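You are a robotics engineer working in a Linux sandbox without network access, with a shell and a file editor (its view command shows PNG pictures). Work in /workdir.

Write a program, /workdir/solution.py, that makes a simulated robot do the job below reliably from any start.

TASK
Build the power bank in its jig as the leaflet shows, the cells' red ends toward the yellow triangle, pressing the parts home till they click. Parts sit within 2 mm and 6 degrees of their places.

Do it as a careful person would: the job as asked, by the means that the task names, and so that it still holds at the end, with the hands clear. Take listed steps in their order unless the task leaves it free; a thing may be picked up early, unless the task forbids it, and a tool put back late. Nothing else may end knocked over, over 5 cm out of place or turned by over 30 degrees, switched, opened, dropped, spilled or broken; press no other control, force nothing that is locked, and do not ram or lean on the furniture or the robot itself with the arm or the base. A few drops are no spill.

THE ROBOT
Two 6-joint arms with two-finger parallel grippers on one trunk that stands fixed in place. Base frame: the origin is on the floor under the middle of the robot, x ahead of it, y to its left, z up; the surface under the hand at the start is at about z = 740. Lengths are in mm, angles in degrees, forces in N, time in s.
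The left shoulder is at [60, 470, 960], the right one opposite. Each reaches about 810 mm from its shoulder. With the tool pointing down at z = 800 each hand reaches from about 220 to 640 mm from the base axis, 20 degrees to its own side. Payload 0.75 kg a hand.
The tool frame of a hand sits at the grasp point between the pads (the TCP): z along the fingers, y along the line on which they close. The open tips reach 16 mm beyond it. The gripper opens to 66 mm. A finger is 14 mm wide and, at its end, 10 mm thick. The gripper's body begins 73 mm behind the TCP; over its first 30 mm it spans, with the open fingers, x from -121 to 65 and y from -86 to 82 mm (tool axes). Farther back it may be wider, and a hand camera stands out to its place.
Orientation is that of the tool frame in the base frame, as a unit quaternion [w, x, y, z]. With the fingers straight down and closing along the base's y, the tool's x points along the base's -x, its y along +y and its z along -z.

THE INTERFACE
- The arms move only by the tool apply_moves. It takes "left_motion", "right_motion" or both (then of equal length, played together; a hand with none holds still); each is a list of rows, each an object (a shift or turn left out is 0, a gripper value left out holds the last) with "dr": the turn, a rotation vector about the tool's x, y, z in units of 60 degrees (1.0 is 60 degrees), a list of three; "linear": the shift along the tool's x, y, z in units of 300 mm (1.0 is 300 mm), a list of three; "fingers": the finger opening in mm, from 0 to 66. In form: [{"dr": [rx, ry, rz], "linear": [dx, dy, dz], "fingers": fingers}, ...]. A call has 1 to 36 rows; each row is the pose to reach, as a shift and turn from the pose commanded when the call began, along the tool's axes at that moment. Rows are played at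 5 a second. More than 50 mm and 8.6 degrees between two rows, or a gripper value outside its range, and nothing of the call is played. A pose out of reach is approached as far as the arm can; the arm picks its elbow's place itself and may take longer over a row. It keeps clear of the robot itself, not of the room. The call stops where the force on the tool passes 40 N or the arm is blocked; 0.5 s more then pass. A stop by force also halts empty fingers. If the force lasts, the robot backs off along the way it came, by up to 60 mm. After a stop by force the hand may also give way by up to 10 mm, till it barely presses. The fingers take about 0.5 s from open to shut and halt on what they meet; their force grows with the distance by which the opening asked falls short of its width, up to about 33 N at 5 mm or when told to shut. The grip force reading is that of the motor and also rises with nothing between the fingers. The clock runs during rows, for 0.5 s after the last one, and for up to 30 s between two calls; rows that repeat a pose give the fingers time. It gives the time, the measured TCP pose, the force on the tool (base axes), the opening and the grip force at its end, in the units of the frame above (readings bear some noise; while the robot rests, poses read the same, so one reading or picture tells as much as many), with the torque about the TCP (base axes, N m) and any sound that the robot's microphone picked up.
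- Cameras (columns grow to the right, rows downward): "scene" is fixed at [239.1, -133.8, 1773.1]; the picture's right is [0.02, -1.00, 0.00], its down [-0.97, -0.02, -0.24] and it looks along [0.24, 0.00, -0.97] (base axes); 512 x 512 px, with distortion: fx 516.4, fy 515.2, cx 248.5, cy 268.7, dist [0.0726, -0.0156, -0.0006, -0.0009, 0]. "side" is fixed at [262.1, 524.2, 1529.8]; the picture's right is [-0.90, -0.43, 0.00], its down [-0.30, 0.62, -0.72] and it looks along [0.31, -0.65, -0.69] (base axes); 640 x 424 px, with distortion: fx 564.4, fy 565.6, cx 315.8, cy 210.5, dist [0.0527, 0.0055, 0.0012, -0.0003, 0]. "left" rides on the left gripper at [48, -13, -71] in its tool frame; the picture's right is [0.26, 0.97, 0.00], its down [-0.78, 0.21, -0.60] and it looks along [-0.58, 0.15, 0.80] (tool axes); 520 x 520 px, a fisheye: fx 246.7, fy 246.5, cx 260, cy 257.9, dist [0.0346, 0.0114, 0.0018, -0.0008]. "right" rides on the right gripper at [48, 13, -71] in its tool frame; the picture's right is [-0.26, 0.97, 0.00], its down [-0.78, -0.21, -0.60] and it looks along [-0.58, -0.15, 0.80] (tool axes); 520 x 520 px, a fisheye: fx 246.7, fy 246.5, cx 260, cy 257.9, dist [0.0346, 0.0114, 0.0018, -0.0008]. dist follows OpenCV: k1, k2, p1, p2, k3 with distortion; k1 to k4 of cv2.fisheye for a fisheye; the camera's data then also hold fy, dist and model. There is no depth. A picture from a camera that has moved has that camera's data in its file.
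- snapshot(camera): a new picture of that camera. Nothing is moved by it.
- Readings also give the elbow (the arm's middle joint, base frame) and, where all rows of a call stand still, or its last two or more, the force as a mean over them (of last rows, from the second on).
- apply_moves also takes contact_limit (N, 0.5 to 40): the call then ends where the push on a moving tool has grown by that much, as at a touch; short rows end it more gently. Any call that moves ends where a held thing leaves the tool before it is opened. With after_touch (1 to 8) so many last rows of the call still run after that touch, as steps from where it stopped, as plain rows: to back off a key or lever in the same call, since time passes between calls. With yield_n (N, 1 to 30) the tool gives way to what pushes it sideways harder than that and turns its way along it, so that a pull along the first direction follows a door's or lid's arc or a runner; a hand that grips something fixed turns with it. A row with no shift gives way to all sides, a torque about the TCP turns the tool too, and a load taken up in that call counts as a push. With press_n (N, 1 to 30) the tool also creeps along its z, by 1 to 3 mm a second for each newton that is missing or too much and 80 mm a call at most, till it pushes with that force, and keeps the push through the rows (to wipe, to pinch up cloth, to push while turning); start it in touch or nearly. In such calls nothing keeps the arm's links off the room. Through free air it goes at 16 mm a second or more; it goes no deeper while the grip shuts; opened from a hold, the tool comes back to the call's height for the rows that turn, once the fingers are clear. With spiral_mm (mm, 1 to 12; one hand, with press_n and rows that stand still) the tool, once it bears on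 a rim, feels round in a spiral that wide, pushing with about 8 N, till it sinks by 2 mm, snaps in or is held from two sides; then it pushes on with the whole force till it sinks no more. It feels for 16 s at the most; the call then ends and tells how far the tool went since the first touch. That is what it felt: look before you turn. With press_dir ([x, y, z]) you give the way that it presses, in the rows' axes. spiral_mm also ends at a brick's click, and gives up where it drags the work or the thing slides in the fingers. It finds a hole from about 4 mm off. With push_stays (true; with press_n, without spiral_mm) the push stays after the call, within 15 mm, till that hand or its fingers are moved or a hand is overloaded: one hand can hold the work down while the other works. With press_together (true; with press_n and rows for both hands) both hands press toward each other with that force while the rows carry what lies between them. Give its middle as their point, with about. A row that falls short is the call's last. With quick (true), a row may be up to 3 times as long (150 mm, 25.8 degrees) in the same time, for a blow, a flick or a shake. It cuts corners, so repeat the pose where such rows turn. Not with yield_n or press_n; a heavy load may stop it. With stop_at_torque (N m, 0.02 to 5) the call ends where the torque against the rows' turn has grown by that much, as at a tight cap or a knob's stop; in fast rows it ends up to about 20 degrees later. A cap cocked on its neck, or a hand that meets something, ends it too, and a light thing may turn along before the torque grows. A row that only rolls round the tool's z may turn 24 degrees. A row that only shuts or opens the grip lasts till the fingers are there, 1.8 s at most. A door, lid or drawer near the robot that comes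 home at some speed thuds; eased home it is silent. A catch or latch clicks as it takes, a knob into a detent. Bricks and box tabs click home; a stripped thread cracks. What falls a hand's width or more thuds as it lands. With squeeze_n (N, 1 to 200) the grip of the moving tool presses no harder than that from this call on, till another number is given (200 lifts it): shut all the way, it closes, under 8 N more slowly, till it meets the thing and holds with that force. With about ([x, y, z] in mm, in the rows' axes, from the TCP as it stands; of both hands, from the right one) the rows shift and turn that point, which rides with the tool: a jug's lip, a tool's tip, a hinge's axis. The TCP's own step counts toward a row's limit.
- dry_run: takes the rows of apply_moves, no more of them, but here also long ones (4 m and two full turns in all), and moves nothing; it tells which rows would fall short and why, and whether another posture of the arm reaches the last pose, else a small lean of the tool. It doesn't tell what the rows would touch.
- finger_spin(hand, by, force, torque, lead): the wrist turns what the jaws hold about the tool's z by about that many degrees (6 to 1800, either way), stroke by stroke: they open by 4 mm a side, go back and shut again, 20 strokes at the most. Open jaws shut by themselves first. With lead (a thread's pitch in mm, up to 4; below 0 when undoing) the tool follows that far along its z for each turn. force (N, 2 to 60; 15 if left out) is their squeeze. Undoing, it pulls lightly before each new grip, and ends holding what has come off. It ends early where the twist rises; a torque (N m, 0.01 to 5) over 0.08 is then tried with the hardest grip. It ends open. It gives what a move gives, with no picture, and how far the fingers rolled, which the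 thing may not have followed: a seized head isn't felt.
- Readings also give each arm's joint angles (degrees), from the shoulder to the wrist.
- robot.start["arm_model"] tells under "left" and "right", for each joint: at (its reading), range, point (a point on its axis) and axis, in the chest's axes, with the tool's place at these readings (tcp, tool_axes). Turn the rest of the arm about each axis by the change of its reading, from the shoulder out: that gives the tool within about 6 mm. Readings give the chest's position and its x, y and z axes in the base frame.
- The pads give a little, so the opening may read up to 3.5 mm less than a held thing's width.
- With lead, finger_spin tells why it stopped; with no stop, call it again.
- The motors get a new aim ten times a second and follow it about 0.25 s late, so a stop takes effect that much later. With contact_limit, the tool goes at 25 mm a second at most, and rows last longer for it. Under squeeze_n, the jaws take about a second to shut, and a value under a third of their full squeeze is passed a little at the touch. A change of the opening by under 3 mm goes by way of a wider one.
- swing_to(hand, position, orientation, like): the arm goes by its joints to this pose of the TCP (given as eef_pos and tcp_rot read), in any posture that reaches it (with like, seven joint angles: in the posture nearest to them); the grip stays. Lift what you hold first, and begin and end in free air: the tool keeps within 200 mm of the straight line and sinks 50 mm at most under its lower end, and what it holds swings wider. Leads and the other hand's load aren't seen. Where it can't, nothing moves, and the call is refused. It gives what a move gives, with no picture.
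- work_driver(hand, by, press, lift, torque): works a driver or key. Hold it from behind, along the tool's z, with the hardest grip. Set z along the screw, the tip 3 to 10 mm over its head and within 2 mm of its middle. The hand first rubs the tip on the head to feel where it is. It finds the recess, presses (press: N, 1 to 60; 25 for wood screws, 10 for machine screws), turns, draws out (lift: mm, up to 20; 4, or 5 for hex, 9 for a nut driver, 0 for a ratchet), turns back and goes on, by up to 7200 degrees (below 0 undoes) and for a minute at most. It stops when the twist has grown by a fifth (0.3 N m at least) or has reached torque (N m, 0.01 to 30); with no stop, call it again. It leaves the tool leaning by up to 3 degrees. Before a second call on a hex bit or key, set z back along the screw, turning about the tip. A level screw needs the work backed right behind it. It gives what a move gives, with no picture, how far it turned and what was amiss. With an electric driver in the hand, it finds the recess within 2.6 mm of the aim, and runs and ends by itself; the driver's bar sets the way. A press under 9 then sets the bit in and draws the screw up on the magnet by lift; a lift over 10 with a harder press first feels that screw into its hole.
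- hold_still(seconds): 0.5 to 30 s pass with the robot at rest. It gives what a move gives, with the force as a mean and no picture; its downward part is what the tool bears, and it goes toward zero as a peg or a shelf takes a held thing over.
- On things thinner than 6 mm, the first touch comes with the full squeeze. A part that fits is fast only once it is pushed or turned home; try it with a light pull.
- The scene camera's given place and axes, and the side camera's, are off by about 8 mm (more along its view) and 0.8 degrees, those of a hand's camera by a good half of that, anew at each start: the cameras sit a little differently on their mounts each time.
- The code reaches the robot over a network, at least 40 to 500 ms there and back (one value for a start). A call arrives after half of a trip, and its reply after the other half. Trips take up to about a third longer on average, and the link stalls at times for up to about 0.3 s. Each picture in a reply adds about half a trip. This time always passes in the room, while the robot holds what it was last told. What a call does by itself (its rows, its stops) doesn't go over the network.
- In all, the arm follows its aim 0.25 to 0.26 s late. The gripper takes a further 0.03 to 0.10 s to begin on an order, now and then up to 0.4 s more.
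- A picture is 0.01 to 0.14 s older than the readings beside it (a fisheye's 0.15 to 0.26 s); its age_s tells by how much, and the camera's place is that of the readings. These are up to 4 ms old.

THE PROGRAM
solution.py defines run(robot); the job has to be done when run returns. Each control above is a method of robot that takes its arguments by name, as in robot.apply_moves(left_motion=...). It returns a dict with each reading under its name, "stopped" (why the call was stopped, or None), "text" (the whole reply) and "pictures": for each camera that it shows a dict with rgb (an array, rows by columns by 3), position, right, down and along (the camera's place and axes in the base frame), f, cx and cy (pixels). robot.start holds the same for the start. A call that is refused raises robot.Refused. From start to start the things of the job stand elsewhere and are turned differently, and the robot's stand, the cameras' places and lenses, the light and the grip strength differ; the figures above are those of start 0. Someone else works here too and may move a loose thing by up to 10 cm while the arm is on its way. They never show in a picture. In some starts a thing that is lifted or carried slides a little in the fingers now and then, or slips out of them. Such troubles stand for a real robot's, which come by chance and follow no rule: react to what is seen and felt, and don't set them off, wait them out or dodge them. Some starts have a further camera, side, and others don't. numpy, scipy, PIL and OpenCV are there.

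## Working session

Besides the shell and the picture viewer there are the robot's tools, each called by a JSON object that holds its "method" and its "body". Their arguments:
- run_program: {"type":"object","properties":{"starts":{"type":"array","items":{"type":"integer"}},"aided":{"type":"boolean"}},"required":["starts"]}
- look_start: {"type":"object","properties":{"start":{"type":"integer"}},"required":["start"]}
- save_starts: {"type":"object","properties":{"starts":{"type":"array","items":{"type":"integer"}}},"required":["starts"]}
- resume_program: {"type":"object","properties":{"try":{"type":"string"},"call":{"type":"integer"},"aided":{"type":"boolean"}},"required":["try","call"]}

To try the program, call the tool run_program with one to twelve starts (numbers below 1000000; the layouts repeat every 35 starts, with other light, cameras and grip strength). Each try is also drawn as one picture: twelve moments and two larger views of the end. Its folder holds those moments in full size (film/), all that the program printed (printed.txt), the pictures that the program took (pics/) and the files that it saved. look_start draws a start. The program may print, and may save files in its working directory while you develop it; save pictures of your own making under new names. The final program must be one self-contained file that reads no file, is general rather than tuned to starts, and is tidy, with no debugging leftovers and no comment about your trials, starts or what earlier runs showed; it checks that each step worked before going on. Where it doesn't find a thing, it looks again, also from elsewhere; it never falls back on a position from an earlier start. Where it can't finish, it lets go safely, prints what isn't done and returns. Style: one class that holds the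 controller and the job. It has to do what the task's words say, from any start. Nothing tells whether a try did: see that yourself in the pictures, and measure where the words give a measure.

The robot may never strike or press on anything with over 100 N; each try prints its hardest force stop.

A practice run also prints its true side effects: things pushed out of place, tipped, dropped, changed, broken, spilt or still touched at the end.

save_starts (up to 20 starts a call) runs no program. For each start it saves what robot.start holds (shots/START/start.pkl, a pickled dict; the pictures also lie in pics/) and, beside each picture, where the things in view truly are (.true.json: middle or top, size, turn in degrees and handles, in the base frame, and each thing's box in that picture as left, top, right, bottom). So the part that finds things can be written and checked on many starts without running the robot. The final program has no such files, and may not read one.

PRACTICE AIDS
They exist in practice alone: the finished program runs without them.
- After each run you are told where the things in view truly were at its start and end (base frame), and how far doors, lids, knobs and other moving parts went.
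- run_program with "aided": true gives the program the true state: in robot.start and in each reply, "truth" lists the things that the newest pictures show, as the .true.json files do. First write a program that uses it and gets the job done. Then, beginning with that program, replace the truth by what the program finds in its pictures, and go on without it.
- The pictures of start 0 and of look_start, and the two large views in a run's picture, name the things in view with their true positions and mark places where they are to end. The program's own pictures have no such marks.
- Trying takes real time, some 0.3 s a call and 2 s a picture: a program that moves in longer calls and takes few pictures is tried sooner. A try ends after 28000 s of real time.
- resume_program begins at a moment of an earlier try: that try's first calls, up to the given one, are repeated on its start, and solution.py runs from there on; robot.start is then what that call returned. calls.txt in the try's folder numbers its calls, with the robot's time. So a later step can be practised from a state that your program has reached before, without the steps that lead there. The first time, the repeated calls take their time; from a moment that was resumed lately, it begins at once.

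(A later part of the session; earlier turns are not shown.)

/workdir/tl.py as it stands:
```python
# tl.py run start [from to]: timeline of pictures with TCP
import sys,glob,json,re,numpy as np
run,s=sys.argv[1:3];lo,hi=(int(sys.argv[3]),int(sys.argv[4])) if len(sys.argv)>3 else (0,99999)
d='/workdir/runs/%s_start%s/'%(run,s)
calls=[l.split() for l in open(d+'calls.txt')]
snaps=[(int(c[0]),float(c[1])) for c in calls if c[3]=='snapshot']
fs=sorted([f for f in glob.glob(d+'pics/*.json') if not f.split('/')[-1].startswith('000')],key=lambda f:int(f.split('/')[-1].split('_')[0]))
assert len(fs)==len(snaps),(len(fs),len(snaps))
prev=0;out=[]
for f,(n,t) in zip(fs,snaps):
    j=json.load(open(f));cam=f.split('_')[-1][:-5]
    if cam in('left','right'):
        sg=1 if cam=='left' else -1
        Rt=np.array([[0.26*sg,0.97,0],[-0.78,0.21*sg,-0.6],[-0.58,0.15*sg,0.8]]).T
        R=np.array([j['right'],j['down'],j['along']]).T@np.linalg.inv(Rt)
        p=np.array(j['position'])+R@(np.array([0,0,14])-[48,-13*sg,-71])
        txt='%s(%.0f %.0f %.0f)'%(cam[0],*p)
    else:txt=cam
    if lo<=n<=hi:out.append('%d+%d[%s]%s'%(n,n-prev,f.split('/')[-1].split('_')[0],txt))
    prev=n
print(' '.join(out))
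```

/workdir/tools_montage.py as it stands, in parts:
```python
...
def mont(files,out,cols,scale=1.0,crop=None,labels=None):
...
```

```bash
cd /workdir; sed -n 110,231p src/f_grips.py
```

```text
def standing(model, pose, level):
    """A pose raised or lowered so that the model stands on a level."""
    return shift(z=level - apply(pose, model.points)[:, 2].min()) @ pose


def leaning(model, pose, relief):
    """The pose in which a model comes to rest when it is lowered onto a relief."""
    points = apply(pose, surface(model, 3))
    points = points[points[:, 2] < points[:, 2].min() + (10 if model is UPPER_SHELL else 1)]
    levers = np.c_[np.ones(len(points)), points[:, :2] - pose[:2, 3]]
    rise, along, across = linprog([1, 0, 0], -levers, points[:, 2] - height_at(relief[0], points),
                                  bounds=[(None, None), (-0.5, 0.5), (-0.5, 0.5)]).x
    return shift(*pose[:3, 3]) @ twist([0, 0, rise, across, -along, 0]) @ shift(*-pose[:3, 3]) @ pose


def grips(width, yaw, point, depth, cost=0.0, corner=0, pitches=(0, 8, 16, 24, 32, 40, 47), widest=66):
    """Ways to pinch a part at a point, which the pads cover by depth, from an opening of widest at the most.

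    With yaw 0 the fingers close along the part's y. Leaning pads meet the point with
    their middle, or with their lower or upper corner if corner is 1 or -1.
    """
    found = []
    for flip, pitch in product((0, 180), sorted({sign * pitch for pitch in pitches for sign in (1, -1)})):
        touch = np.array([np.sign(-pitch) * (6.5 - depth) * corner, 0, TIP - depth])
        pose = shift(*point) @ turn(z=yaw + flip) @ DOWN @ turn(y=pitch) @ shift(*-touch)
        found.append(Record(pose=pose, width=width, touch=touch, cost=cost, widest=widest))
    return found


def in_stances(stances, ways):
    """Grips that are given for a part as it lies in each of some stances."""
    return [Record(**dict(vars(way), pose=inverse(stance) @ way.pose)) for stance in stances for way in ways]


def tilting_grips(width, height, depth, corner):
    """Grips that lean so far that they can stand a part up or lay it down, from its top or its bottom."""
    return in_stances(FLAT, grips(width, 0, (0, 0, height), depth, 4, corner, (40, 45, 50, 56)))


def long_grips(width, places, height, depth, scale, cost=0, corner=0):
    """Grips across a long part; those far from its middle cost more."""
    return [way for x in places for way in grips(width, 0, (x, 0, height), depth, cost + (x / scale) ** 2, corner)]


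def slanting_grips(top):
    """Grips across a shell whose walls end at top, with one finger lower than the other."""
    return [way for roll in (11, -11, 18, -18) for x in (0, -25) for way in in_stances(
        [turn(x=roll)], grips(49, 0, (x, 0, top - abs(roll) * 0.42), 2.2, 9 - x / 10, 0, (0, 16, 32)))]


def kind(model, colour, ways, stances, press=None, **traits):
    """A kind of part, with its grips, the ways in which it can lie and the point at which it is pressed home.

    twins are turns that make no difference to it; alike is a turn that does, but cannot be seen.
    It meets the rim of its seat at rim above it and lies at rest above it till it is pressed;
    it is taken out again if it lies beside or above its seat by more than leeway.
    It is held with squeeze and pressed with force at the most. It rights itself when it is let go
    at a tilt of so many degrees. A load on a delicate part levers the charge board out of its catch.
    """
    usual = dict(twins=np.eye(4)[None], alike=None, rim=0.0, rest=1.0, leeway=(4, 14), squeeze=15, force=20,
                 tilt=0, delicate=False)
    return Record(model=model, colour=colour, grips=ways, stances=stances, press=press, **{**usual, **traits})


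FLAT = (np.eye(4), turn(x=180))
ON_SIDE = (turn(y=90), turn(y=-90))
CELL_GRIPS = (long_grips(18, (0, 10, -10, 20, -20), 0, 2.5, 12) + long_grips(18, (0, 18, -18), 0, 1.2, 12, 6, 1))
BOARD_GRIPS = grips(40, 0, (0, 0, -1.7), 0.9, 0, 1) + grips(22, 90, (0, 0, -1.7), 0.9, 1, 1)
INDICATOR_GRIPS = (grips(20, 0, (0, 0, 2), 2.2, 0, 1) + grips(12, 90, (0, 0, 2), 2.2, 0, 1)
                   + tilting_grips(20, 2.6, 1.2, 0)
                   + in_stances(ON_SIDE, grips(20, 0, (0, 0, 3), 2.2, 1, 1) + grips(9.6, 90, (0, 0, 3), 2.2, 1, 1)))
BUTTON_GRIPS = (grips(9, 0, (0, 0, 5), 2.2, 0, 1) + grips(9, 0, (0, 0, 6), 1.7, 4, 1, (0, 12, 24))
                + tilting_grips(9, 4, 2.2, -1)
                + in_stances(ON_SIDE[:1], long_grips(9, (0, 5, -5), 0, 2, 2.2, 1, 1)
                             + grips(15, 90, (0, 0, 0.5), 2, 1, 1)))
PANEL_GRIPS = ([way for y in (0, 6, -6) for way in grips(6, 90, (0, y, 7), 2.2, abs(y) / 6)]
               + grips(38.7, 0, (0, 0, 6), 2.5, 3, 1) + tilting_grips(38.7, 6, 1.2, -1)
               + in_stances(ON_SIDE, grips(18.6, 90, (0, 0, 0.8), 2, 1, 1) + grips(38.7, 0, (0, 0, 0), 1.3, 3, 1)))
WINDOW_GRIPS = grips(17, 90, (0, 0, 0.9), 1.3, 0, 1) + grips(25, 0, (0, 0, 0.9), 1.3, 0, 1)
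LOWER_SHELL_GRIPS = (long_grips(47.8, (0, -25, -50), -1, 4, 25) + long_grips(47.8, (0, -25, 25), 2.5, 2, 25, 4)
                     + slanting_grips(4.5) + grips(2.9, 0, (-6, 0, 1.5), 3, 8, widest=11))
UPPER_SHELL_GRIPS = (long_grips(47.8, (0, -20, -40), 0.5, 3.5, 11) + long_grips(47.8, (0,), 3, 2, 11, 4)
                     + slanting_grips(5.4) + long_grips(47.8, (0, 60), 4.9, 1.1, 25, 10)
                     + long_grips(47.8, (-66, -78, 76), 2.5, 2, 25, 4))
KINDS = {
    "lower shell": kind(LOWER_SHELL, RUST, LOWER_SHELL_GRIPS, FLAT, rim=7.1, rest=0, leeway=(2, 2), squeeze=25),
    "cell": kind(CELL, GREEN, CELL_GRIPS, FLAT[:1], (0, 0, 9), rest=7, force=24,
                 twins=np.array([turn(x=roll) for roll in (0, 8, -8, 16, -16, 22, -22, 28, -28, 33, -33)])),
    "charge board": kind(CHARGE_BOARD, NAVY, BOARD_GRIPS, FLAT, (0, 5, -0.6)),
    "indicator": kind(INDICATOR, (135, 138, 140), INDICATOR_GRIPS, FLAT + ON_SIDE, (0, -3.5, 4.3), alike=turn(z=180),
                      force=16, tilt=25, delicate=True),
    "button": kind(BUTTON, BLACK, BUTTON_GRIPS, FLAT + ON_SIDE[:1], (0, 1.5, 7.5), alike=turn(x=180), force=13,
                   tilt=13, delicate=True, twins=np.array([turn(z=yaw) for yaw in range(0, 360, 30)])),
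    "torch panel": kind(TORCH_PANEL, WHITE, PANEL_GRIPS, FLAT + ON_SIDE, (0, 0, 9.3), alike=turn(x=180), rim=9.7,
                        rest=2, tilt=9),
    "port panel": kind(PORT_PANEL, BLACK, PANEL_GRIPS, FLAT + ON_SIDE, (0, 0, 9.3), rim=9.7, rest=2, tilt=9),
    "upper shell": kind(UPPER_SHELL, ORANGE, UPPER_SHELL_GRIPS, FLAT, (0, 0, 5.4), rim=9.4, rest=2, leeway=(2.5, 4.2),
                        squeeze=25),
    "window": kind(WINDOW, BLACK, WINDOW_GRIPS, FLAT, (0, 0, 1.5), alike=turn(z=180))}

# The leaflet's steps: each part with the place of its middle above the lower shell's underside.
STEPS = (("lower shell", 0, 0, 6.7), ("cell", -23.1, 11, 11), ("cell", 45.4, 11, 11), ("cell", -23.1, -11, 11),
         ("cell", 45.4, -11, 11), ("charge board", -69.2, 0, 10.2), ("indicator", -69.2, 6.85, 14.1),
         ("button", -69.2, -12, 16.8), ("torch panel", 84.7, 0, 11.3), ("port panel", -84.7, 0, 11.3),
         ("upper shell", 0, 0, 16.6), ("window", -69.2, 6.85, 23.3))
BED = 19.4

# What is tried in turn when a part has popped out: a part to lift a little, so that its catch or
# that of the charge board can take again, and a part to press.
REMEDIES = ((None, "port panel"), (None, "torch panel"), (None, "port panel"), (None, "torch panel"),
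            ("port panel", "port panel"), ("torch panel", "torch panel"), (None, "button"),
            ("button", "indicator"), ("indicator", "indicator"), (None, "button"))

# Where the parts board has stands for parts.
STANDS = {"lower shell": (-52, 108), "upper shell": (-52, 28), "charge board": (100, 108), "indicator": (100, 50),
          "window": (100, -40)}


def stand_of(name):
    return shift(*STANDS[name], STAND - KINDS[name].model.low[2])
```

```bash
cd /workdir; cat src/i_sight.py
```

```text
    # ------------------------------------------------------------------- sight

    def scenery(self, *without):
        """The bodies of all things whose place is known."""
        things = [thing for thing in [self.jig, self.tray] + self.parts
                  if thing.pose is not None and not any(thing is other for other in without)]
        fixed = [body(CRADLES, self.tray.pose), body(DESK, np.eye(4))]
        return [body(thing.model, thing.pose) for thing in things] + self.obstacles + fixed

    def aim_view(self, view):
        """Gives a hand camera's picture the pose that the calibration has for it."""
        arm = view.arm
        tool = self.hand(arm, view.joints)
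        view.pose = tool @ camera_mount(arm.side, self.state[arm.slots])
        view.fingers = finger_bodies(tool, view.gap)
        if arm.held:
            arm.held.pose = tool @ arm.held.in_hand

    def snapshot(self, arm):
        view = view_of(self.note(self.robot.snapshot(camera=arm.name))["pictures"][arm.name])
        rows, columns = np.indices(view.usable.shape)
        view.usable[(np.hypot(columns - view.centre[0], rows - view.centre[1]) > 285) | (rows > 450)] = 0
        view.arm, view.joints, view.gap = arm, arm.joints, arm.gap
        self.aim_view(view)
        return view

    def landmark_pose(self, landmark, state):
        x, y, yaw = state[landmark.slots]
        return shift(x, y, TABLE) @ turn(z=yaw)

    def learn(self, view, found, predict, floor):
        """Kalman update by a fit; predict gives the fitted thing in the camera's frame for a state."""
        handle = inverse(view.pose) @ found.handle @ twist(found.step)
        seen = inverse(view.pose) @ found.motion @ view.pose @ predict(self.state)
        damping = np.linalg.inv(np.eye(6) + found.information * floor ** 2)
        information, pull = damping @ found.information, damping @ found.pull
        prior, state = np.linalg.inv(self.covariance), self.state.copy()

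        def offset(values):
            return untwist(inverse(handle) @ predict(values) @ inverse(seen) @ handle)

        for _ in range(2):
            now = offset(state)
            slopes = np.array([offset(state + step) - now for step in np.eye(len(state)) * 0.01]).T / 0.01
            covariance = np.linalg.inv(prior + slopes.T @ information @ slopes)
            state = state + covariance @ (slopes.T @ (pull - information @ now) - prior @ (state - self.state))
        self.state, self.covariance = state, (covariance + covariance.T) / 2
        self.place_landmarks()

    def place_landmarks(self):
        """Puts the jig and the parts board where the calibration has them; the parts go along."""
        for landmark in (self.jig, self.tray):
            pose = self.landmark_pose(landmark, self.state)
            for part in self.parts:
                if part.pose is not None and part.done == (landmark is self.jig):
                    part.pose = pose @ inverse(landmark.pose) @ part.pose
            landmark.pose = pose

    def calibrate_mount(self, arm, views):
        """Finds where the camera sits from the fingers, which stay sharp in the mean of several pictures."""
        def mount(state):
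            return camera_mount(arm.side, state[arm.slots])

        view = Record(**vars(views[0]))
        view.tones, view.pose, view.fingers = np.mean([v.tones for v in views], 0), mount(self.state), []
        fingers = finger_bodies(np.eye(4), np.mean([v.gap for v in views]))
        trials = [fit([view], fingers[:2], fingers[2:] + [body(BACKDROP, np.eye(4))], shift(z=TIP),
                      spread(5, 5, 5, 0.5, 0.5, 0.5), 12, (8, 5, 3, 2), np.r_[depth * view.pose[:3, 2], 0, 0, 0])
                  for depth in (0, -5, 5, -10, 10)]
        found = max(trials, key=lambda trial: trial.score)
        if found.score > 0.8:
            self.learn(view, found, lambda state: inverse(mount(state)), spread(0.12, 0.12, 0.2, 0.4, 0.4, 0.3))
        return found.score > 0.8

    def register(self, arm, view, landmark, guess=np.eye(4)):
        """Fits the jig or the parts board in a picture and refines the calibration by it."""
        group = [body(landmark.model, guess @ landmark.pose)]
        others = [body(thing.model, guess @ thing.pose) for thing in self.scenery(landmark)]
        edges = outline(view, group, others)
        if edges.weight.sum() < 50:
            return False
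        handle = shift(*np.average(edges.points, 0, np.linalg.norm(edges.points - view.pose[:3, 3], axis=1) ** -2))
        found = fit([view], group, others, handle, spread(3, 3, 3, 1, 1, 1), 0, (6, 4, 3, 2), rigid=True)
        if found.score < 0.6:
            return False

        def predict(state):
            camera = self.hand(arm, view.joints, state) @ camera_mount(arm.side, state[arm.slots])
            return inverse(camera) @ self.landmark_pose(landmark, state)

        found.motion = found.motion @ guess
        self.learn(view, found, predict, spread(0.4, 0.4, 0.5, 0.2, 0.2, 0.15))
        self.aim_view(view)
        return True

    def look(self, arm):
        """A picture of a hand's camera, calibrated by the jig and the parts board in it."""
        self.place_landmarks()
        view = self.snapshot(arm)
        for landmark in (self.jig, self.tray):
            self.register(arm, view, landmark)
        return view

    def viewpoint(self, arm, point, yaw, offset=(0, 0, 0)):
        """A tool pose that has a point at an offset, turned by yaw and leaning no more than the reach asks."""
        outward = turn(z=np.arctan2(*(point - arm.shoulder)[1::-1]) / DEG)
        for lean in range(0, 45, 5):
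            pose = shift(*point) @ outward @ turn(y=-lean) @ inverse(outward) @ turn(z=yaw) @ DOWN
            pose = pose @ inverse(shift(*offset))
            if np.isfinite(self.strain(arm, pose)):
                return pose
        return None

    def overview(self, camera="scene"):
        """A picture of a fixed camera with both arms out of the way; what has changed since its first is marked."""
        if camera not in self.robot.start["pictures"]:
            raise Mishap(f"there is no {camera} camera")
        for arm in self.arms:
            self.park(arm)
        view = view_of(self.robot.snapshot(camera=camera)["pictures"][camera])
        change = cv2.GaussianBlur(view.tones - self.first_tones.setdefault(camera, view.tones), None, 1.5)
        view.novelty = np.clip(np.linalg.norm(change, axis=-1) / 6, 1, 3)
        if self.calibrated:
            self.align(view)
        return view

    def find_fixtures(self, view):
        """Finds the jig and the parts board, up to the error in the camera's place, which both share."""
        stocked = [body(KINDS[name].model, stand_of(name)) for name in STANDS]
        for landmark, extras in ((self.tray, stocked), (self.jig, [])):
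            score, pose = spot_fixture(view, [body(landmark.model, np.eye(4))] + extras)
            if score < 0.55:
                raise Mishap(f"the {landmark.name} is not to be seen")
            others = [body(thing.model, pose @ thing.pose) for thing in extras] + [body(DESK, np.eye(4))]
            pose = fit([view], [body(landmark.model, pose)], others, pose, spread(5, 5, 0.1, 0.1, 0.1, 3), 0,
                       (4, 3, 2), rigid=True).motion @ pose
            self.state[landmark.slots] = *pose[:2, 3], heading(pose)
            landmark.pose = self.landmark_pose(landmark, self.state)
        x, y = (self.jig.pose - self.tray.pose)[:2, 3] * DEG
        shared = np.array([[1, 0, -y], [0, 1, x], [0, 0, 1], [1, 0, 0], [0, 1, 0], [0, 0, 1]]) * (15, 15, 1.5)
        self.covariance[30:, 30:] = shared @ shared.T + np.diag([2, 2, 0.7] * 2) ** 2
        for part in self.parts:
            if part.name in STANDS:
                part.pose = self.tray.pose @ stand_of(part.name)

    def calibrate(self, arm, views, landmarks):
        """Calibrates an arm by its pictures; tells in how many of them the first landmark was found."""
        for first in (1, 0):
            self.calibrate_mount(arm, views[first::2])
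        found = 0
        for view in views:
            for landmark in landmarks:
                self.aim_view(view)
                guess = rough_fit(view, self.scenery()) if found < 4 else np.eye(4)
                found += self.register(arm, view, landmark, guess) and landmark is landmarks[0]
        return found

    def survey(self, arm, landmarks, stops):
        """Calibrates an arm from several stops, each an offset from the first landmark and a yaw."""
        self.take_turn(arm)
        for turned in (0, 25):
            views = []
            for *offset, yaw in stops:
                pose = self.viewpoint(arm, landmarks[0].pose[:3, 3] + offset, yaw - np.sign(yaw + 1) * turned)
                if pose is not None:
                    self.travel(arm, pose, (66, 24)[len(views) % 2])
                    views.append(self.snapshot(arm))
            if len(views) > 1 and self.calibrate(arm, views, landmarks) > 2:
                return
        raise Mishap(f"the {arm.name} camera does not find the {landmarks[0].name}")

    def align(self, view):
        """Corrects the pose of a fixed camera by the jig and the parts board."""
        group = [body(landmark.model, landmark.pose) for landmark in (self.jig, self.tray)]
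        found = fit([view], group, self.scenery(self.jig, self.tray), view.pose, spread(8, 8, 12, 1, 1, 1.5), 40,
                    (4, 3, 2), rigid=True)
        view.pose = inverse(found.motion) @ view.pose
        return found.score

    def map_obstacles(self, view):
        self.obstacles = []
        grid = level_grid(shift(self.tray.pose[0, 3] + 130, self.tray.pose[1, 3], TABLE + 2), 580, 1100, 2)
        self.obstacles = obstacles_in(plan_view(view, self.scenery(), grid))

    def prepare(self):
        """Finds the jig and the parts board, calibrates both arms and maps what stands around."""
        self.state, self.covariance, self.calibrated = np.zeros(36), np.diag(STATE_SPREAD ** 2), False
        for arm in self.arms:
            self.synchronise(arm)
        view = self.overview()
        try:
            self.find_fixtures(view)
        except Mishap:
            view = self.overview("side")
            self.find_fixtures(view)
        self.map_obstacles(view)
        self.survey(self.left, (self.jig, self.tray), LEFT_STOPS)
        self.survey(self.right, (self.tray, self.jig), RIGHT_STOPS)
        self.calibrated = True
        self.map_obstacles(self.overview())

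    # ----------------------------------------------------------- finding parts

    def lookouts(self, place):
        """Two arms with tool poses from which to see a place from different sides, best across its x axis."""
        point, options = place[:3, 3], []
        relief = [np.maximum(heights, TABLE + 24) for heights in relief_of(self.scenery())]
        for arm, yaw in product(self.arms, range(0, 360, 30)):
            pose = self.viewpoint(arm, point, yaw, (-15, 0, 45))
            if pose is not None:
                rise = max(finger_overlap(relief, pose, 66)[2] + 12, hand_overlap(relief, pose) + 5, 0)
                pose = shift(z=rise) @ pose
                sight = unit((pose @ camera_mount(arm.side, self.state[arm.slots]))[:3, 3] - point)
                roll = abs(self.solve(arm, pose)[5] - arm.joints[5])
                cost = 0.15 * self.strain(arm, pose) + rise / 20 + 0.3 * arm.parked + roll / 1000
                cost += self.doubt(arm, pose) / 5
                options.append(Record(arm=arm, pose=pose, sight=sight, cost=cost))
        options = [option for option in options if np.isfinite(option.cost)]

        def cost_of(pair):
            first, second = pair
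            between = first.sight - second.sight
            return (1.1 * first.cost + second.cost + 2 * (first.arm is not second.arm)
                    - 3 * abs(between @ place[:3, 0]) - 3 * np.linalg.norm(between))

        return min(product(options, options), key=cost_of, default=())

    def locate(self, part, views, place):
        """The best fit of a part near a place, whichever way it lies there; its last pose is favoured."""
        model, others = part.model, self.scenery(part)
        built = [body(thing.model, thing.pose) for thing in [self.jig] + [one for one in self.parts if one.done]]
        relief, size = relief_of(others), np.linalg.norm(model.high - model.low)
        level, grain = height_at(relief[0], place[:3, 3]), max(0.8, size / 70)
        grid = level_grid(shift(*place[:2, 3], min(level, TABLE + 45)), size + 75, size + 75, grain)
        plan = plan_view(views[0], others, grid)
        guesses = [(3, pose) for pose in (part.last_seen, self.seat_of(part))
                   if pose is not None and np.hypot(*(pose - place)[:2, 3]) < 25]
        for pose in placings(plan, part.kind, int(25 / grain)):
            sight = pose[:3, 3] - plan.origin
            rise = min(height_at(relief[0], pose[:3, 3]), TABLE + 45) - grid[0, 0, 2]
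            pose = shift(*(sight * rise / sight[2])) @ pose
            tilted, bonus = leaning(model, pose, relief), -4 * (pose[2, 2] < -0.5)
            guesses += [(bonus, pose)] + [(bonus, tilted)] * int(np.abs(apply(tilted - pose, model.corners)).max() > 2)

        def fitted(bonus, pose, sigma):
            found = fit(views, [body(model, pose)], others, shift(*pose[:3, 3]), sigma, 4, (7, 4, 3, 2))
            merit = (found.score - 0.3) * found.count + bonus if found.count else -np.inf
            merit -= 10 * max(intrusion(model, found.motion @ pose, built) - 3, 0)
            return Record(merit=merit, bonus=bonus, score=found.score, pose=found.motion @ pose)

        sigma = spread(3, 3, 1.5, 3, 3, 5)
        best = max((fitted(bonus, pose, keeping_level(pose, sigma)) for bonus, pose in guesses),
                   key=lambda found: found.merit)
        tilted = fitted(best.bonus, best.pose, sigma * 2)
        best = tilted if tilted.score > best.score + 0.1 and tilted.merit > best.merit else best
        best.pose = red_end_first(views, best.pose) if model is CELL else self.likelier(part, best.pose)
        return best

    def likelier(self, part, pose):
        """Of the two poses in which a part looks alike, the one that it has reached with the lesser change.

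        A part not seen before stands upright, or has toppled off the edge of the parts board.
        """
        def change(option):
            foot = (0, 0, part.model.low[2])
            if part.last_seen is None:
                return (np.abs(apply(inverse(self.tray.pose) @ option, foot)) - TRAY.high)[:2].max() - 50 * option[2, 2]
            turned = np.linalg.norm((option @ part.kind.twins - part.last_seen)[:, :3, :3], axis=(1, 2)).min()
            return turned + 0.02 * np.linalg.norm(apply(option, foot) - apply(part.last_seen, foot))

        return pose if part.kind.alike is None else min(pose, pose @ part.kind.alike, key=change)

    def grounded(self, part, pose, error=0.0):
        """A pose of a part; if it lies level, it is put on what it nearly stands on, which is higher by error."""
        level = pose[2, 3] + 3 - cast(self.scenery(part), pose[:3, 3] + 3 * UP, -UP[None])[0][0]
        rested = standing(part.model, pose, max(level, TABLE) + error)
        most = 4 if part.model is UPPER_SHELL else 8
        return rested if lies_level(pose) and -2.5 - abs(error) < rested[2, 3] - pose[2, 3] < most else pose

    def misfit(self, part, pose, view):
        """How badly a part in a pose explains the colours in a picture, against how badly its absence does."""
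        others = self.scenery(part)
        plan = plan_view(view, others, level_grid(shift(*pose[:3, 3]), 200, 200, 1.5))
        colours, owners = rendered([body(part.model, pose)] + others, plan.origin, plan.grid)
        covered = (owners == 0) & plan.visible
        errors = [np.linalg.norm((plan.seen - cv2.GaussianBlur(expected, None, 1)) @ OPPONENT.T, axis=-1)[covered].sum()
                  for expected in (np.where(covered[..., None], colours, plan.expected), plan.expected)]
        return (errors[0] + 1e-6) / (errors[1] + 1e-6)

    def inspect(self, part, place):
        """Looks at a place from two sides and fits a part there."""
        views = []
        for lookout in self.lookouts(place):
            self.take_turn(lookout.arm)
            self.travel(lookout.arm, lookout.pose, 66)
            views.append(self.look(lookout.arm))
            self.step.tried.append((lookout.arm, lookout.pose))
        for view in views:
            self.aim_view(view)
        found = self.locate(part, views, place) if views else NOTHING
        if views and cast(self.obstacles, found.pose[:3, 3] + 300 * UP, -UP[None])[2][0] >= 0:
            return NOTHING
        if found.merit > 0 and min(self.misfit(part, found.pose, view) for view in views) > 1.25:
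            found.merit = min(found.merit / 4, LEAST_MERIT - 1)
        return found

    def places_for(self, part, view):
        """The places in a picture where a part may lie."""
        grid = level_grid(shift(self.tray.pose[0, 3] + 110, self.tray.pose[1, 3] + 50, TABLE + 11), 600, 760, 1.5)
        return [spot.pose for spot in candidates(plan_view(view, self.scenery(part), grid), part.kind, 3)]

    def searched_places(self, part, view):
        """Where to look for a part: where it was, then where the scene camera and the hands see something like it."""
        if part.last_seen is not None:
            yield part.last_seen
        if view is not None:
            yield from self.places_for(part, view)[:1]
        yield from self.places_for(part, self.overview())
        for arm, landmark in ((self.right, self.tray), (self.left, self.jig)):
            for ahead in (-60, 100):
                pose = self.viewpoint(arm, landmark.pose[:3, 3] + (ahead, 0, 200), 0)
                if pose is not None:
                    self.take_turn(arm)
                    self.travel(arm, pose, 66)
                    yield from self.places_for(part, self.look(arm))[:2]

    def find(self, part, view=None):
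        """Inspects one place after the other till a part is found."""
        part.pose, best, tried = None, NOTHING, []
        for place in self.searched_places(part, view):
            if all(np.hypot(*(place - other)[:2, 3]) > 12 for other in tried):
                tried.append(place)
                best = max(best, self.inspect(part, place), key=lambda found: found.merit)
            enough = POOR_MATCH if best.merit > HIGH_MERIT else GOOD_MATCH - 0.04 * max(len(tried) - 2, 0)
            if best.score > enough and best.merit > LEAST_MERIT:
                break
        if best.score < POOR_MATCH:
            self.step.searches += 1
            raise Mishap(f"the {part.name} is not to be found")
        part.pose = part.last_seen = self.grounded(part, best.pose)
        part.doubtful |= part.pose[2, 2] < 0.7

    def take_stock(self):
        """Looks over the table and finds the loose parts that are not yet seen or have moved, large ones first."""
        view = self.overview()
        for part in sorted(self.parts, key=lambda part: -np.prod(part.model.high - part.model.low)):
            unseen = part.pose is None or part.last_seen is None
            if not part.done and (unseen or self.misfit(part, part.pose, view) >= 1):
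                self.lose(part)
                try:
                    self.find(part, view)
                except Mishap:
                    self.recover()

    def lose(self, part):
        """Forgets where a part is, except as the first place to look."""
        if part.pose is not None:
            part.pose, part.last_seen = None, part.pose
```

```bash
cd /workdir; ./py tl.py 042 90 700 900 | head -120
```

```text
704+5[764]l(365 201 797) 706+2[766]l(364 201 788) 710+4[770]l(364 202 777) 714+4[774]l(363 202 806) 728+14[789]r(479 -51 792) 730+2[791]r(480 -48 771) 745+15[806]r(466 -52 790) 748+3[809]r(493 -54 789) 751+3[812]scene 754+3[815]l(319 7 780) 757+3[818]l(303 -22 784) 759+2[820]l(289 158 782) 762+3[823]l(304 190 795) 764+2[825]l(296 7 780) 767+3[828]l(287 -21 783) 773+6[834]r(320 -14 924) 775+2[836]r(473 -58 782) 778+3[839]r(498 -72 783) 782+4[843]r(478 -51 794) 784+2[846]r(478 -51 771) 790+6[852]scene 793+3[855]r(469 -65 788) 796+3[858]r(493 -61 789) 799+3[861]r(314 -21 783) 802+3[864]r(299 7 782) 806+4[868]scene 810+4[872]l(298 160 779) 813+3[875]l(297 189 792) 815+2[877]l(379 53 782) 818+3[880]l(366 24 782) 824+6[886]r(319 -13 924) 826+2[888]r(480 -12 927) 832+6[894]l(400 161 780) 835+3[897]l(400 194 795) 838+3[900]l(428 163 782) 841+3[903]l(438 192 793) 847+6[910]r(478 -56 794) 849+2[912]r(479 -51 772) 854+5[917]r(475 -71 789) 857+3[920]r(483 -46 786) 861+4[924]scene 864+3[927]r(305 -24 781) 867+3[930]r(308 9 786) 872+5[935]l(287 193 794) 875+3[938]l(296 161 781) 877+2[940]l(371 23 783) 880+3[943]l(372 53 782) 885+5[948]r(323 -13 925) 887+2[950]r(484 -10 926) 893+6[956]l(405 162 781) 896+3[959]l(414 192 793) 898+2[961]l(430 193 794)
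```

```bash
cd /workdir; ls runs/042_start90/pics | sed -n '1,400p' | grep png | awk -F_ '$1>=770 && $1<=925' | tr '\n' ' '; cat tools_montage.py | head -30; sed -n 725,752p runs/042_start90/calls.txt | cut -c1-200
```

```text
import sys,cv2,numpy as np
def mont(files,out,cols,scale=1.0,crop=None,labels=None):
    ims=[]
    for i,f in enumerate(files):
        im=cv2.imread(f) if isinstance(f,str) else f.copy()
        if crop: im=im[crop[1]:crop[3],crop[0]:crop[2]]
        if scale!=1: im=cv2.resize(im,None,fx=scale,fy=scale,interpolation=cv2.INTER_CUBIC if scale>1 else cv2.INTER_AREA)
        im=np.ascontiguousarray(im)
        if labels: cv2.putText(im,str(labels[i]),(4,16),0,0.55,(0,255,255),2)
        ims.append(im)
    h=max(i.shape[0] for i in ims);w=max(i.shape[1] for i in ims)
    rows=(len(ims)+cols-1)//cols
    M=np.zeros((rows*h,cols*w,3),np.uint8)
    for k,i in enumerate(ims): M[k//cols*h:k//cols*h+i.shape[0],k%cols*w:k%cols*w+i.shape[1]]=i
    cv2.imwrite(out,M)
725 2035.9 s apply_moves
726 2040.6 s apply_moves
727 2042.1 s apply_moves
728 2042.4 s snapshot
729 2044.7 s apply_moves
730 2044.9 s snapshot
731 2049.9 s apply_moves
732 2051.8 s apply_moves
733 2053.9 s apply_moves
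734 2056.1 s apply_moves
735 2060.0 s apply_moves
736 2063.4 s apply_moves
737 2066.8 s apply_moves
738 2070.3 s apply_moves
739 2073.5 s apply_moves
740 2075.1 s apply_moves
741 2076.2 s apply_moves
742 2077.1 s swing_to
743 2082.8 s apply_moves
744 2084.1 s apply_moves
745 2084.3 s snapshot
746 2089.4 s apply_moves
747 2093.3 s apply_moves
748 2093.6 s snapshot
749 2102.3 s apply_moves
750 2105.9 s apply_moves
751 2106.1 s snapshot
752 2114.0 s apply_moves
```

```bash
cd /workdir; ls runs/042_start90/ | head; ls runs/042_start90/pics | wc -l; ls runs/042_start90/pics | head -5;  ls runs/042_start90/pics | tail -5; ls runs/042_start90/film; cat tl.py
```

```text
calls.txt
film
film.png
pics
printed.txt
solution.py
1134
000_left.json
000_left.png
000_right.json
000_right.png
000_scene.json
981_left.png
995_scene.json
995_scene.png
998_left.json
998_left.png
00_0s.png
01_194s.png
02_788s.png
03_1485s.png
04_2465s.png
05_3210s.png
06_3845s.png
07_4818s.png
08_5471s.png
09_5828s.png
10_6300s.png
11_6863s.png
# tl.py run start [from to]: timeline of pictures with TCP
import sys,glob,json,re,numpy as np
run,s=sys.argv[1:3];lo,hi=(int(sys.argv[3]),int(sys.argv[4])) if len(sys.argv)>3 else (0,99999)
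d='/workdir/runs/%s_start%s/'%(run,s)
calls=[l.split() for l in open(d+'calls.txt')]
snaps=[(int(c[0]),float(c[1])) for c in calls if c[3]=='snapshot']
fs=sorted([f for f in glob.glob(d+'pics/*.json') if not f.split('/')[-1].startswith('000')],key=lambda f:int(f.split('/')[-1].split('_')[0]))
assert len(fs)==len(snaps),(len(fs),len(snaps))
prev=0;out=[]
for f,(n,t) in zip(fs,snaps):
    j=json.load(open(f));cam=f.split('_')[-1][:-5]
    if cam in('left','right'):
        sg=1 if cam=='left' else -1
        Rt=np.array([[0.26*sg,0.97,0],[-0.78,0.21*sg,-0.6],[-0.58,0.15*sg,0.8]]).T
        R=np.array([j['right'],j['down'],j['along']]).T@np.linalg.inv(Rt)
        p=np.array(j['position'])+R@(np.array([0,0,14])-[48,-13*sg,-71])
        txt='%s(%.0f %.0f %.0f)'%(cam[0],*p)
    else:txt=cam
    if lo<=n<=hi:out.append('%d+%d[%s]%s'%(n,n-prev,f.split('/')[-1].split('_')[0],txt))
    prev=n
print(' '.join(out))
```

```bash
cd /workdir; cat > mm.py <<'EOF'
import sys,glob
from tools_montage import mont
run,s,cols,scale=sys.argv[1],sys.argv[2],int(sys.argv[3]),float(sys.argv[4])
ns=sys.argv[5:]
fs=[glob.glob('runs/%s_start%s/pics/%s_*.png'%(run,s,n))[0] for n in ns]
mont(fs,'v/b.png',cols,scale,crop=(60,90,460,450),labels=ns)
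EOF
./py mm.py 042 90 4 1.0 789 791 806 809 836 839 843 846
```

```text
(no output)
```

View /workdir/v/b.png

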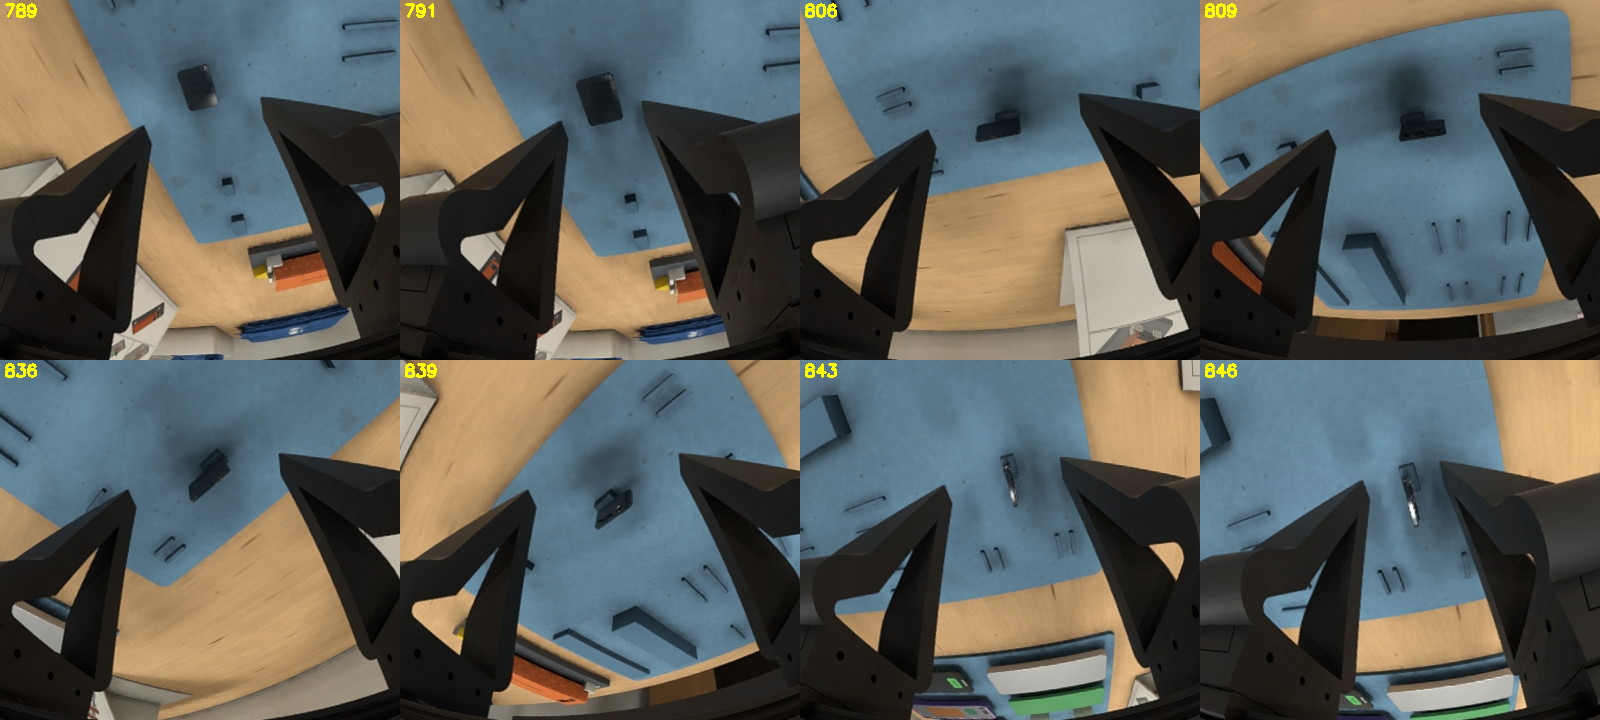

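```bash
cd /workdir; awk '$1>=196 && $1<=212 || /\[(19[6-9]|20[0-9]|21[0-2])\]/' runs/043_start30/log.txt | cut -c1-220; sed -n 197,212p runs/043_start30/calls.txt; echo; grep -l "pop" runs/*/log.txt | tr '\n' ' '
```

```text
 196   538   push left 13.0 [ 1.83  3.9  -5.  ] [-2.9  6.9 19.7]
      [197]  pop
 197   541  pressed button -5.0  TRUE(296 38 778 h120 t0)
 202   554   locate button at [295.  35.] 0.71 m38 (295.0 34.0 777.0 h-0.6 up1.00) TRUE(296 38 778 h120 t0) #35 3.1s
 202   554 MEND 1
 202   554  lift indicator
 204   563   asm 0.81 1290 jig [ 0.63  0.26  0.3  -0.06  0.21 -0.1 ] shell in jig [-0.31 -0.06  0.01]
 206   570   settle 2 [-0.01  0.06 -0.37]
      [208]  snap
197 540.6 s apply_moves
198 545.7 s apply_moves
199 545.9 s snapshot
200 550.9 s apply_moves
201 554.2 s apply_moves
202 554.4 s snapshot
203 562.8 s apply_moves
204 563.0 s snapshot
205 567.2 s apply_moves
206 570.5 s apply_moves
207 573.0 s apply_moves
208 574.8 s apply_moves
209 576.7 s apply_moves
210 579.0 s apply_moves
211 581.5 s apply_moves
212 583.8 s apply_moves

runs/023_start3/log.txt runs/025_start1/log.txt runs/025_start21/log.txt runs/025_start25/log.txt runs/025_start31/log.txt runs/027_start12/log.txt runs/027_start9/log.txt runs/029_start0/log.txt runs/029_start1/log.txt runs/029_start10/log.txt runs/029_start12/log.txt runs/029_start3/log.txt runs/029_start31/log.txt runs/029_start6/log.txt runs/029_start8/log.txt runs/029_start9/log.txt runs/035_start17/log.txt runs/035_start18/log.txt runs/035_start19/log.txt runs/035_start21/log.txt runs/035_start26/log.txt runs/036_start26/log.txt runs/037_start17/log.txt runs/038_start11/log.txt runs/038_start13/log.txt runs/038_start6/log.txt runs/038_start7/log.txt runs/039_start16/log.txt runs/039_start20/log.txt runs/039_start28/log.txt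 runs/041_start25/log.txt runs/041_start5/log.txt runs/043_start13/log.txt runs/043_start14/log.txt runs/043_start17/log.txt runs/043_start30/log.txt runs/043_start32/log.txt runs/043_start8/log.txt 
```

```bash
cd /workdir; for f in $(grep -l "pop" runs/03[5-9]*/log.txt runs/04[01]*/log.txt); do echo "== $f"; grep -n -B2 -A14 " pop" $f | grep -E "pop|snap|pressed|lift|LIFT|mend|MEND|insert|press" | cut -c1-150 | head -24; done
```

```text
== runs/035_start17/log.txt
206:      [412]  snap, pop
210:      [416]  pop
218-      [426]  snap
220-      [427]  snap
223:      [429]  pop
== runs/035_start18/log.txt
261:      [558]  pop
272-      [578]  snap
293:      [610]  pop
== runs/035_start19/log.txt
312-      [917]  snap
314:      [918]  pop
324-      [935]  snap
== runs/035_start21/log.txt
270:      [572]  pop
281-      [590]  snap
== runs/035_start26/log.txt
257:      [585]  pop, pop
264-      [600]  snap
271-      [608]  snap
322:      [695]  pop
333-      [714]  snap
390:      [812]  pop
402-      [833]  snap
459:      [928]  pop
466-      [938]  snap
== runs/036_start26/log.txt
45:      [649]  pop
82:      [696] stopped in row 7 (left hand): the held thing left the tool; the commanded pose is now the measured one pop
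== runs/037_start17/log.txt
1: 432     0 heard pop
== runs/038_start11/log.txt
329:      [682]  pop, pop
342- 709  2007 MEND 2
343-      [711]  snap
386:      [779]  pop, pop
391- 783  2221  pressed upper shell 2.7  TRUE(368 202 779 h0 t3)
409- 815  2315  pressed port panel 3.1 clicked TRUE(280 201 771 h0 t0)
410:      [817]  pop, pop
412-      [820]  snap
414:      [821]  pop
415- 821  2331  pressed torch panel 3.6 clicked TRUE(449 201 771 h0 t1)
416- 821  2331  lift button
425- 833  2359  pressed button 1.1  TRUE(295 189 777 h-178 t0)
426- 833  2359  lift indicator
428- 835  2362  lift port panel
== runs/038_start13/log.txt
170:      [352]  snap, pop
174- 355  1039 MEND 1
175- 355  1039  lift indicator
== runs/038_start6/log.txt
345:      [692]  pop
348- 694  1906  pressed upper shell 2.3  TRUE(367 201 779 h0 t1)
358- 716  1965 MEND 1
393:      [763]  pop
399- 768  2088  pressed port panel 2.6  TRUE(279 201 772 h0 t3)
407- 779  2114  pressed torch panel 0.3  TRUE(449 200 771 h0 t0)
== runs/038_start7/log.txt
231- 484  1291  pressed button -0.1 clicked TRUE(295 88 777 h144 t0)
233: 484  1291 INJECT pop
237:      [491]  pop
239- 492  1309  pressed button -0.2  TRUE(295 88 777 h143 t0)
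240- 492  1309 MEND 1
241- 492  1309  lift button
251- 519  1378  pressed indicator -1.0  TRUE(295 107 774 h0 t0)
362:      [704]  pop
367- 714  1888 MEND 1
396:      [756]  pop
402- 770  2024 MEND 1
410- 781  2057  pressed port panel 2.7  TRUE(280 100 771 h0 t0)
443-      [823]  snap
445:      [824]  pop
446- 825  2150  pressed torch panel 7.6 clicked TRUE(450 100 771 h0 t0)
447- 825  2150  lift button
456- 840  2185  pressed button 0.4  TRUE(295 89 777 h144 t0)
457- 840  2185  lift indicator
459- 842  2187  lift port panel
== runs/039_start16/log.txt
331:      [664]  pop
336- 676  1887 MEND 1
344- 686  1914  pressed port panel 0.4  TRUE(280 200 771 h0 t0)
== runs/039_start20/log.txt
328:      [643]  pop
338- 666  1810 MEND 1
== runs/039_start28/log.txt
330:      [648]  pop
338:      [656]  pop
344- 672  1885 MEND 2
346-      [676]  snap
347- 677  1906  pressed port panel 0.9 clicked TRUE(330 50 771 h0 t0)
348-      [683]  snap
350- 685  1931  pressed torch panel 0.0 clicked TRUE(500 50 771 h0 t0)
351- 685  1931 MENDED given_up 0
== runs/041_start25/log.txt
428:      [906]  pop
438- 929  2494 MEND 1
== runs/041_start5/log.txt
343:      [705]  pop
345- 707  1905 MEND 1
349-      [713]  snap
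351- 714  1920  pressed button -1.0 clicked 
352- 714  1920 MENDED given_up 0
642:      [1381]  pop
646-1384  3739  pressed window -3.6  
654-1430  3890 MEND 1
921:      [2208]  pop, snap
924-      [2209]  snap
```

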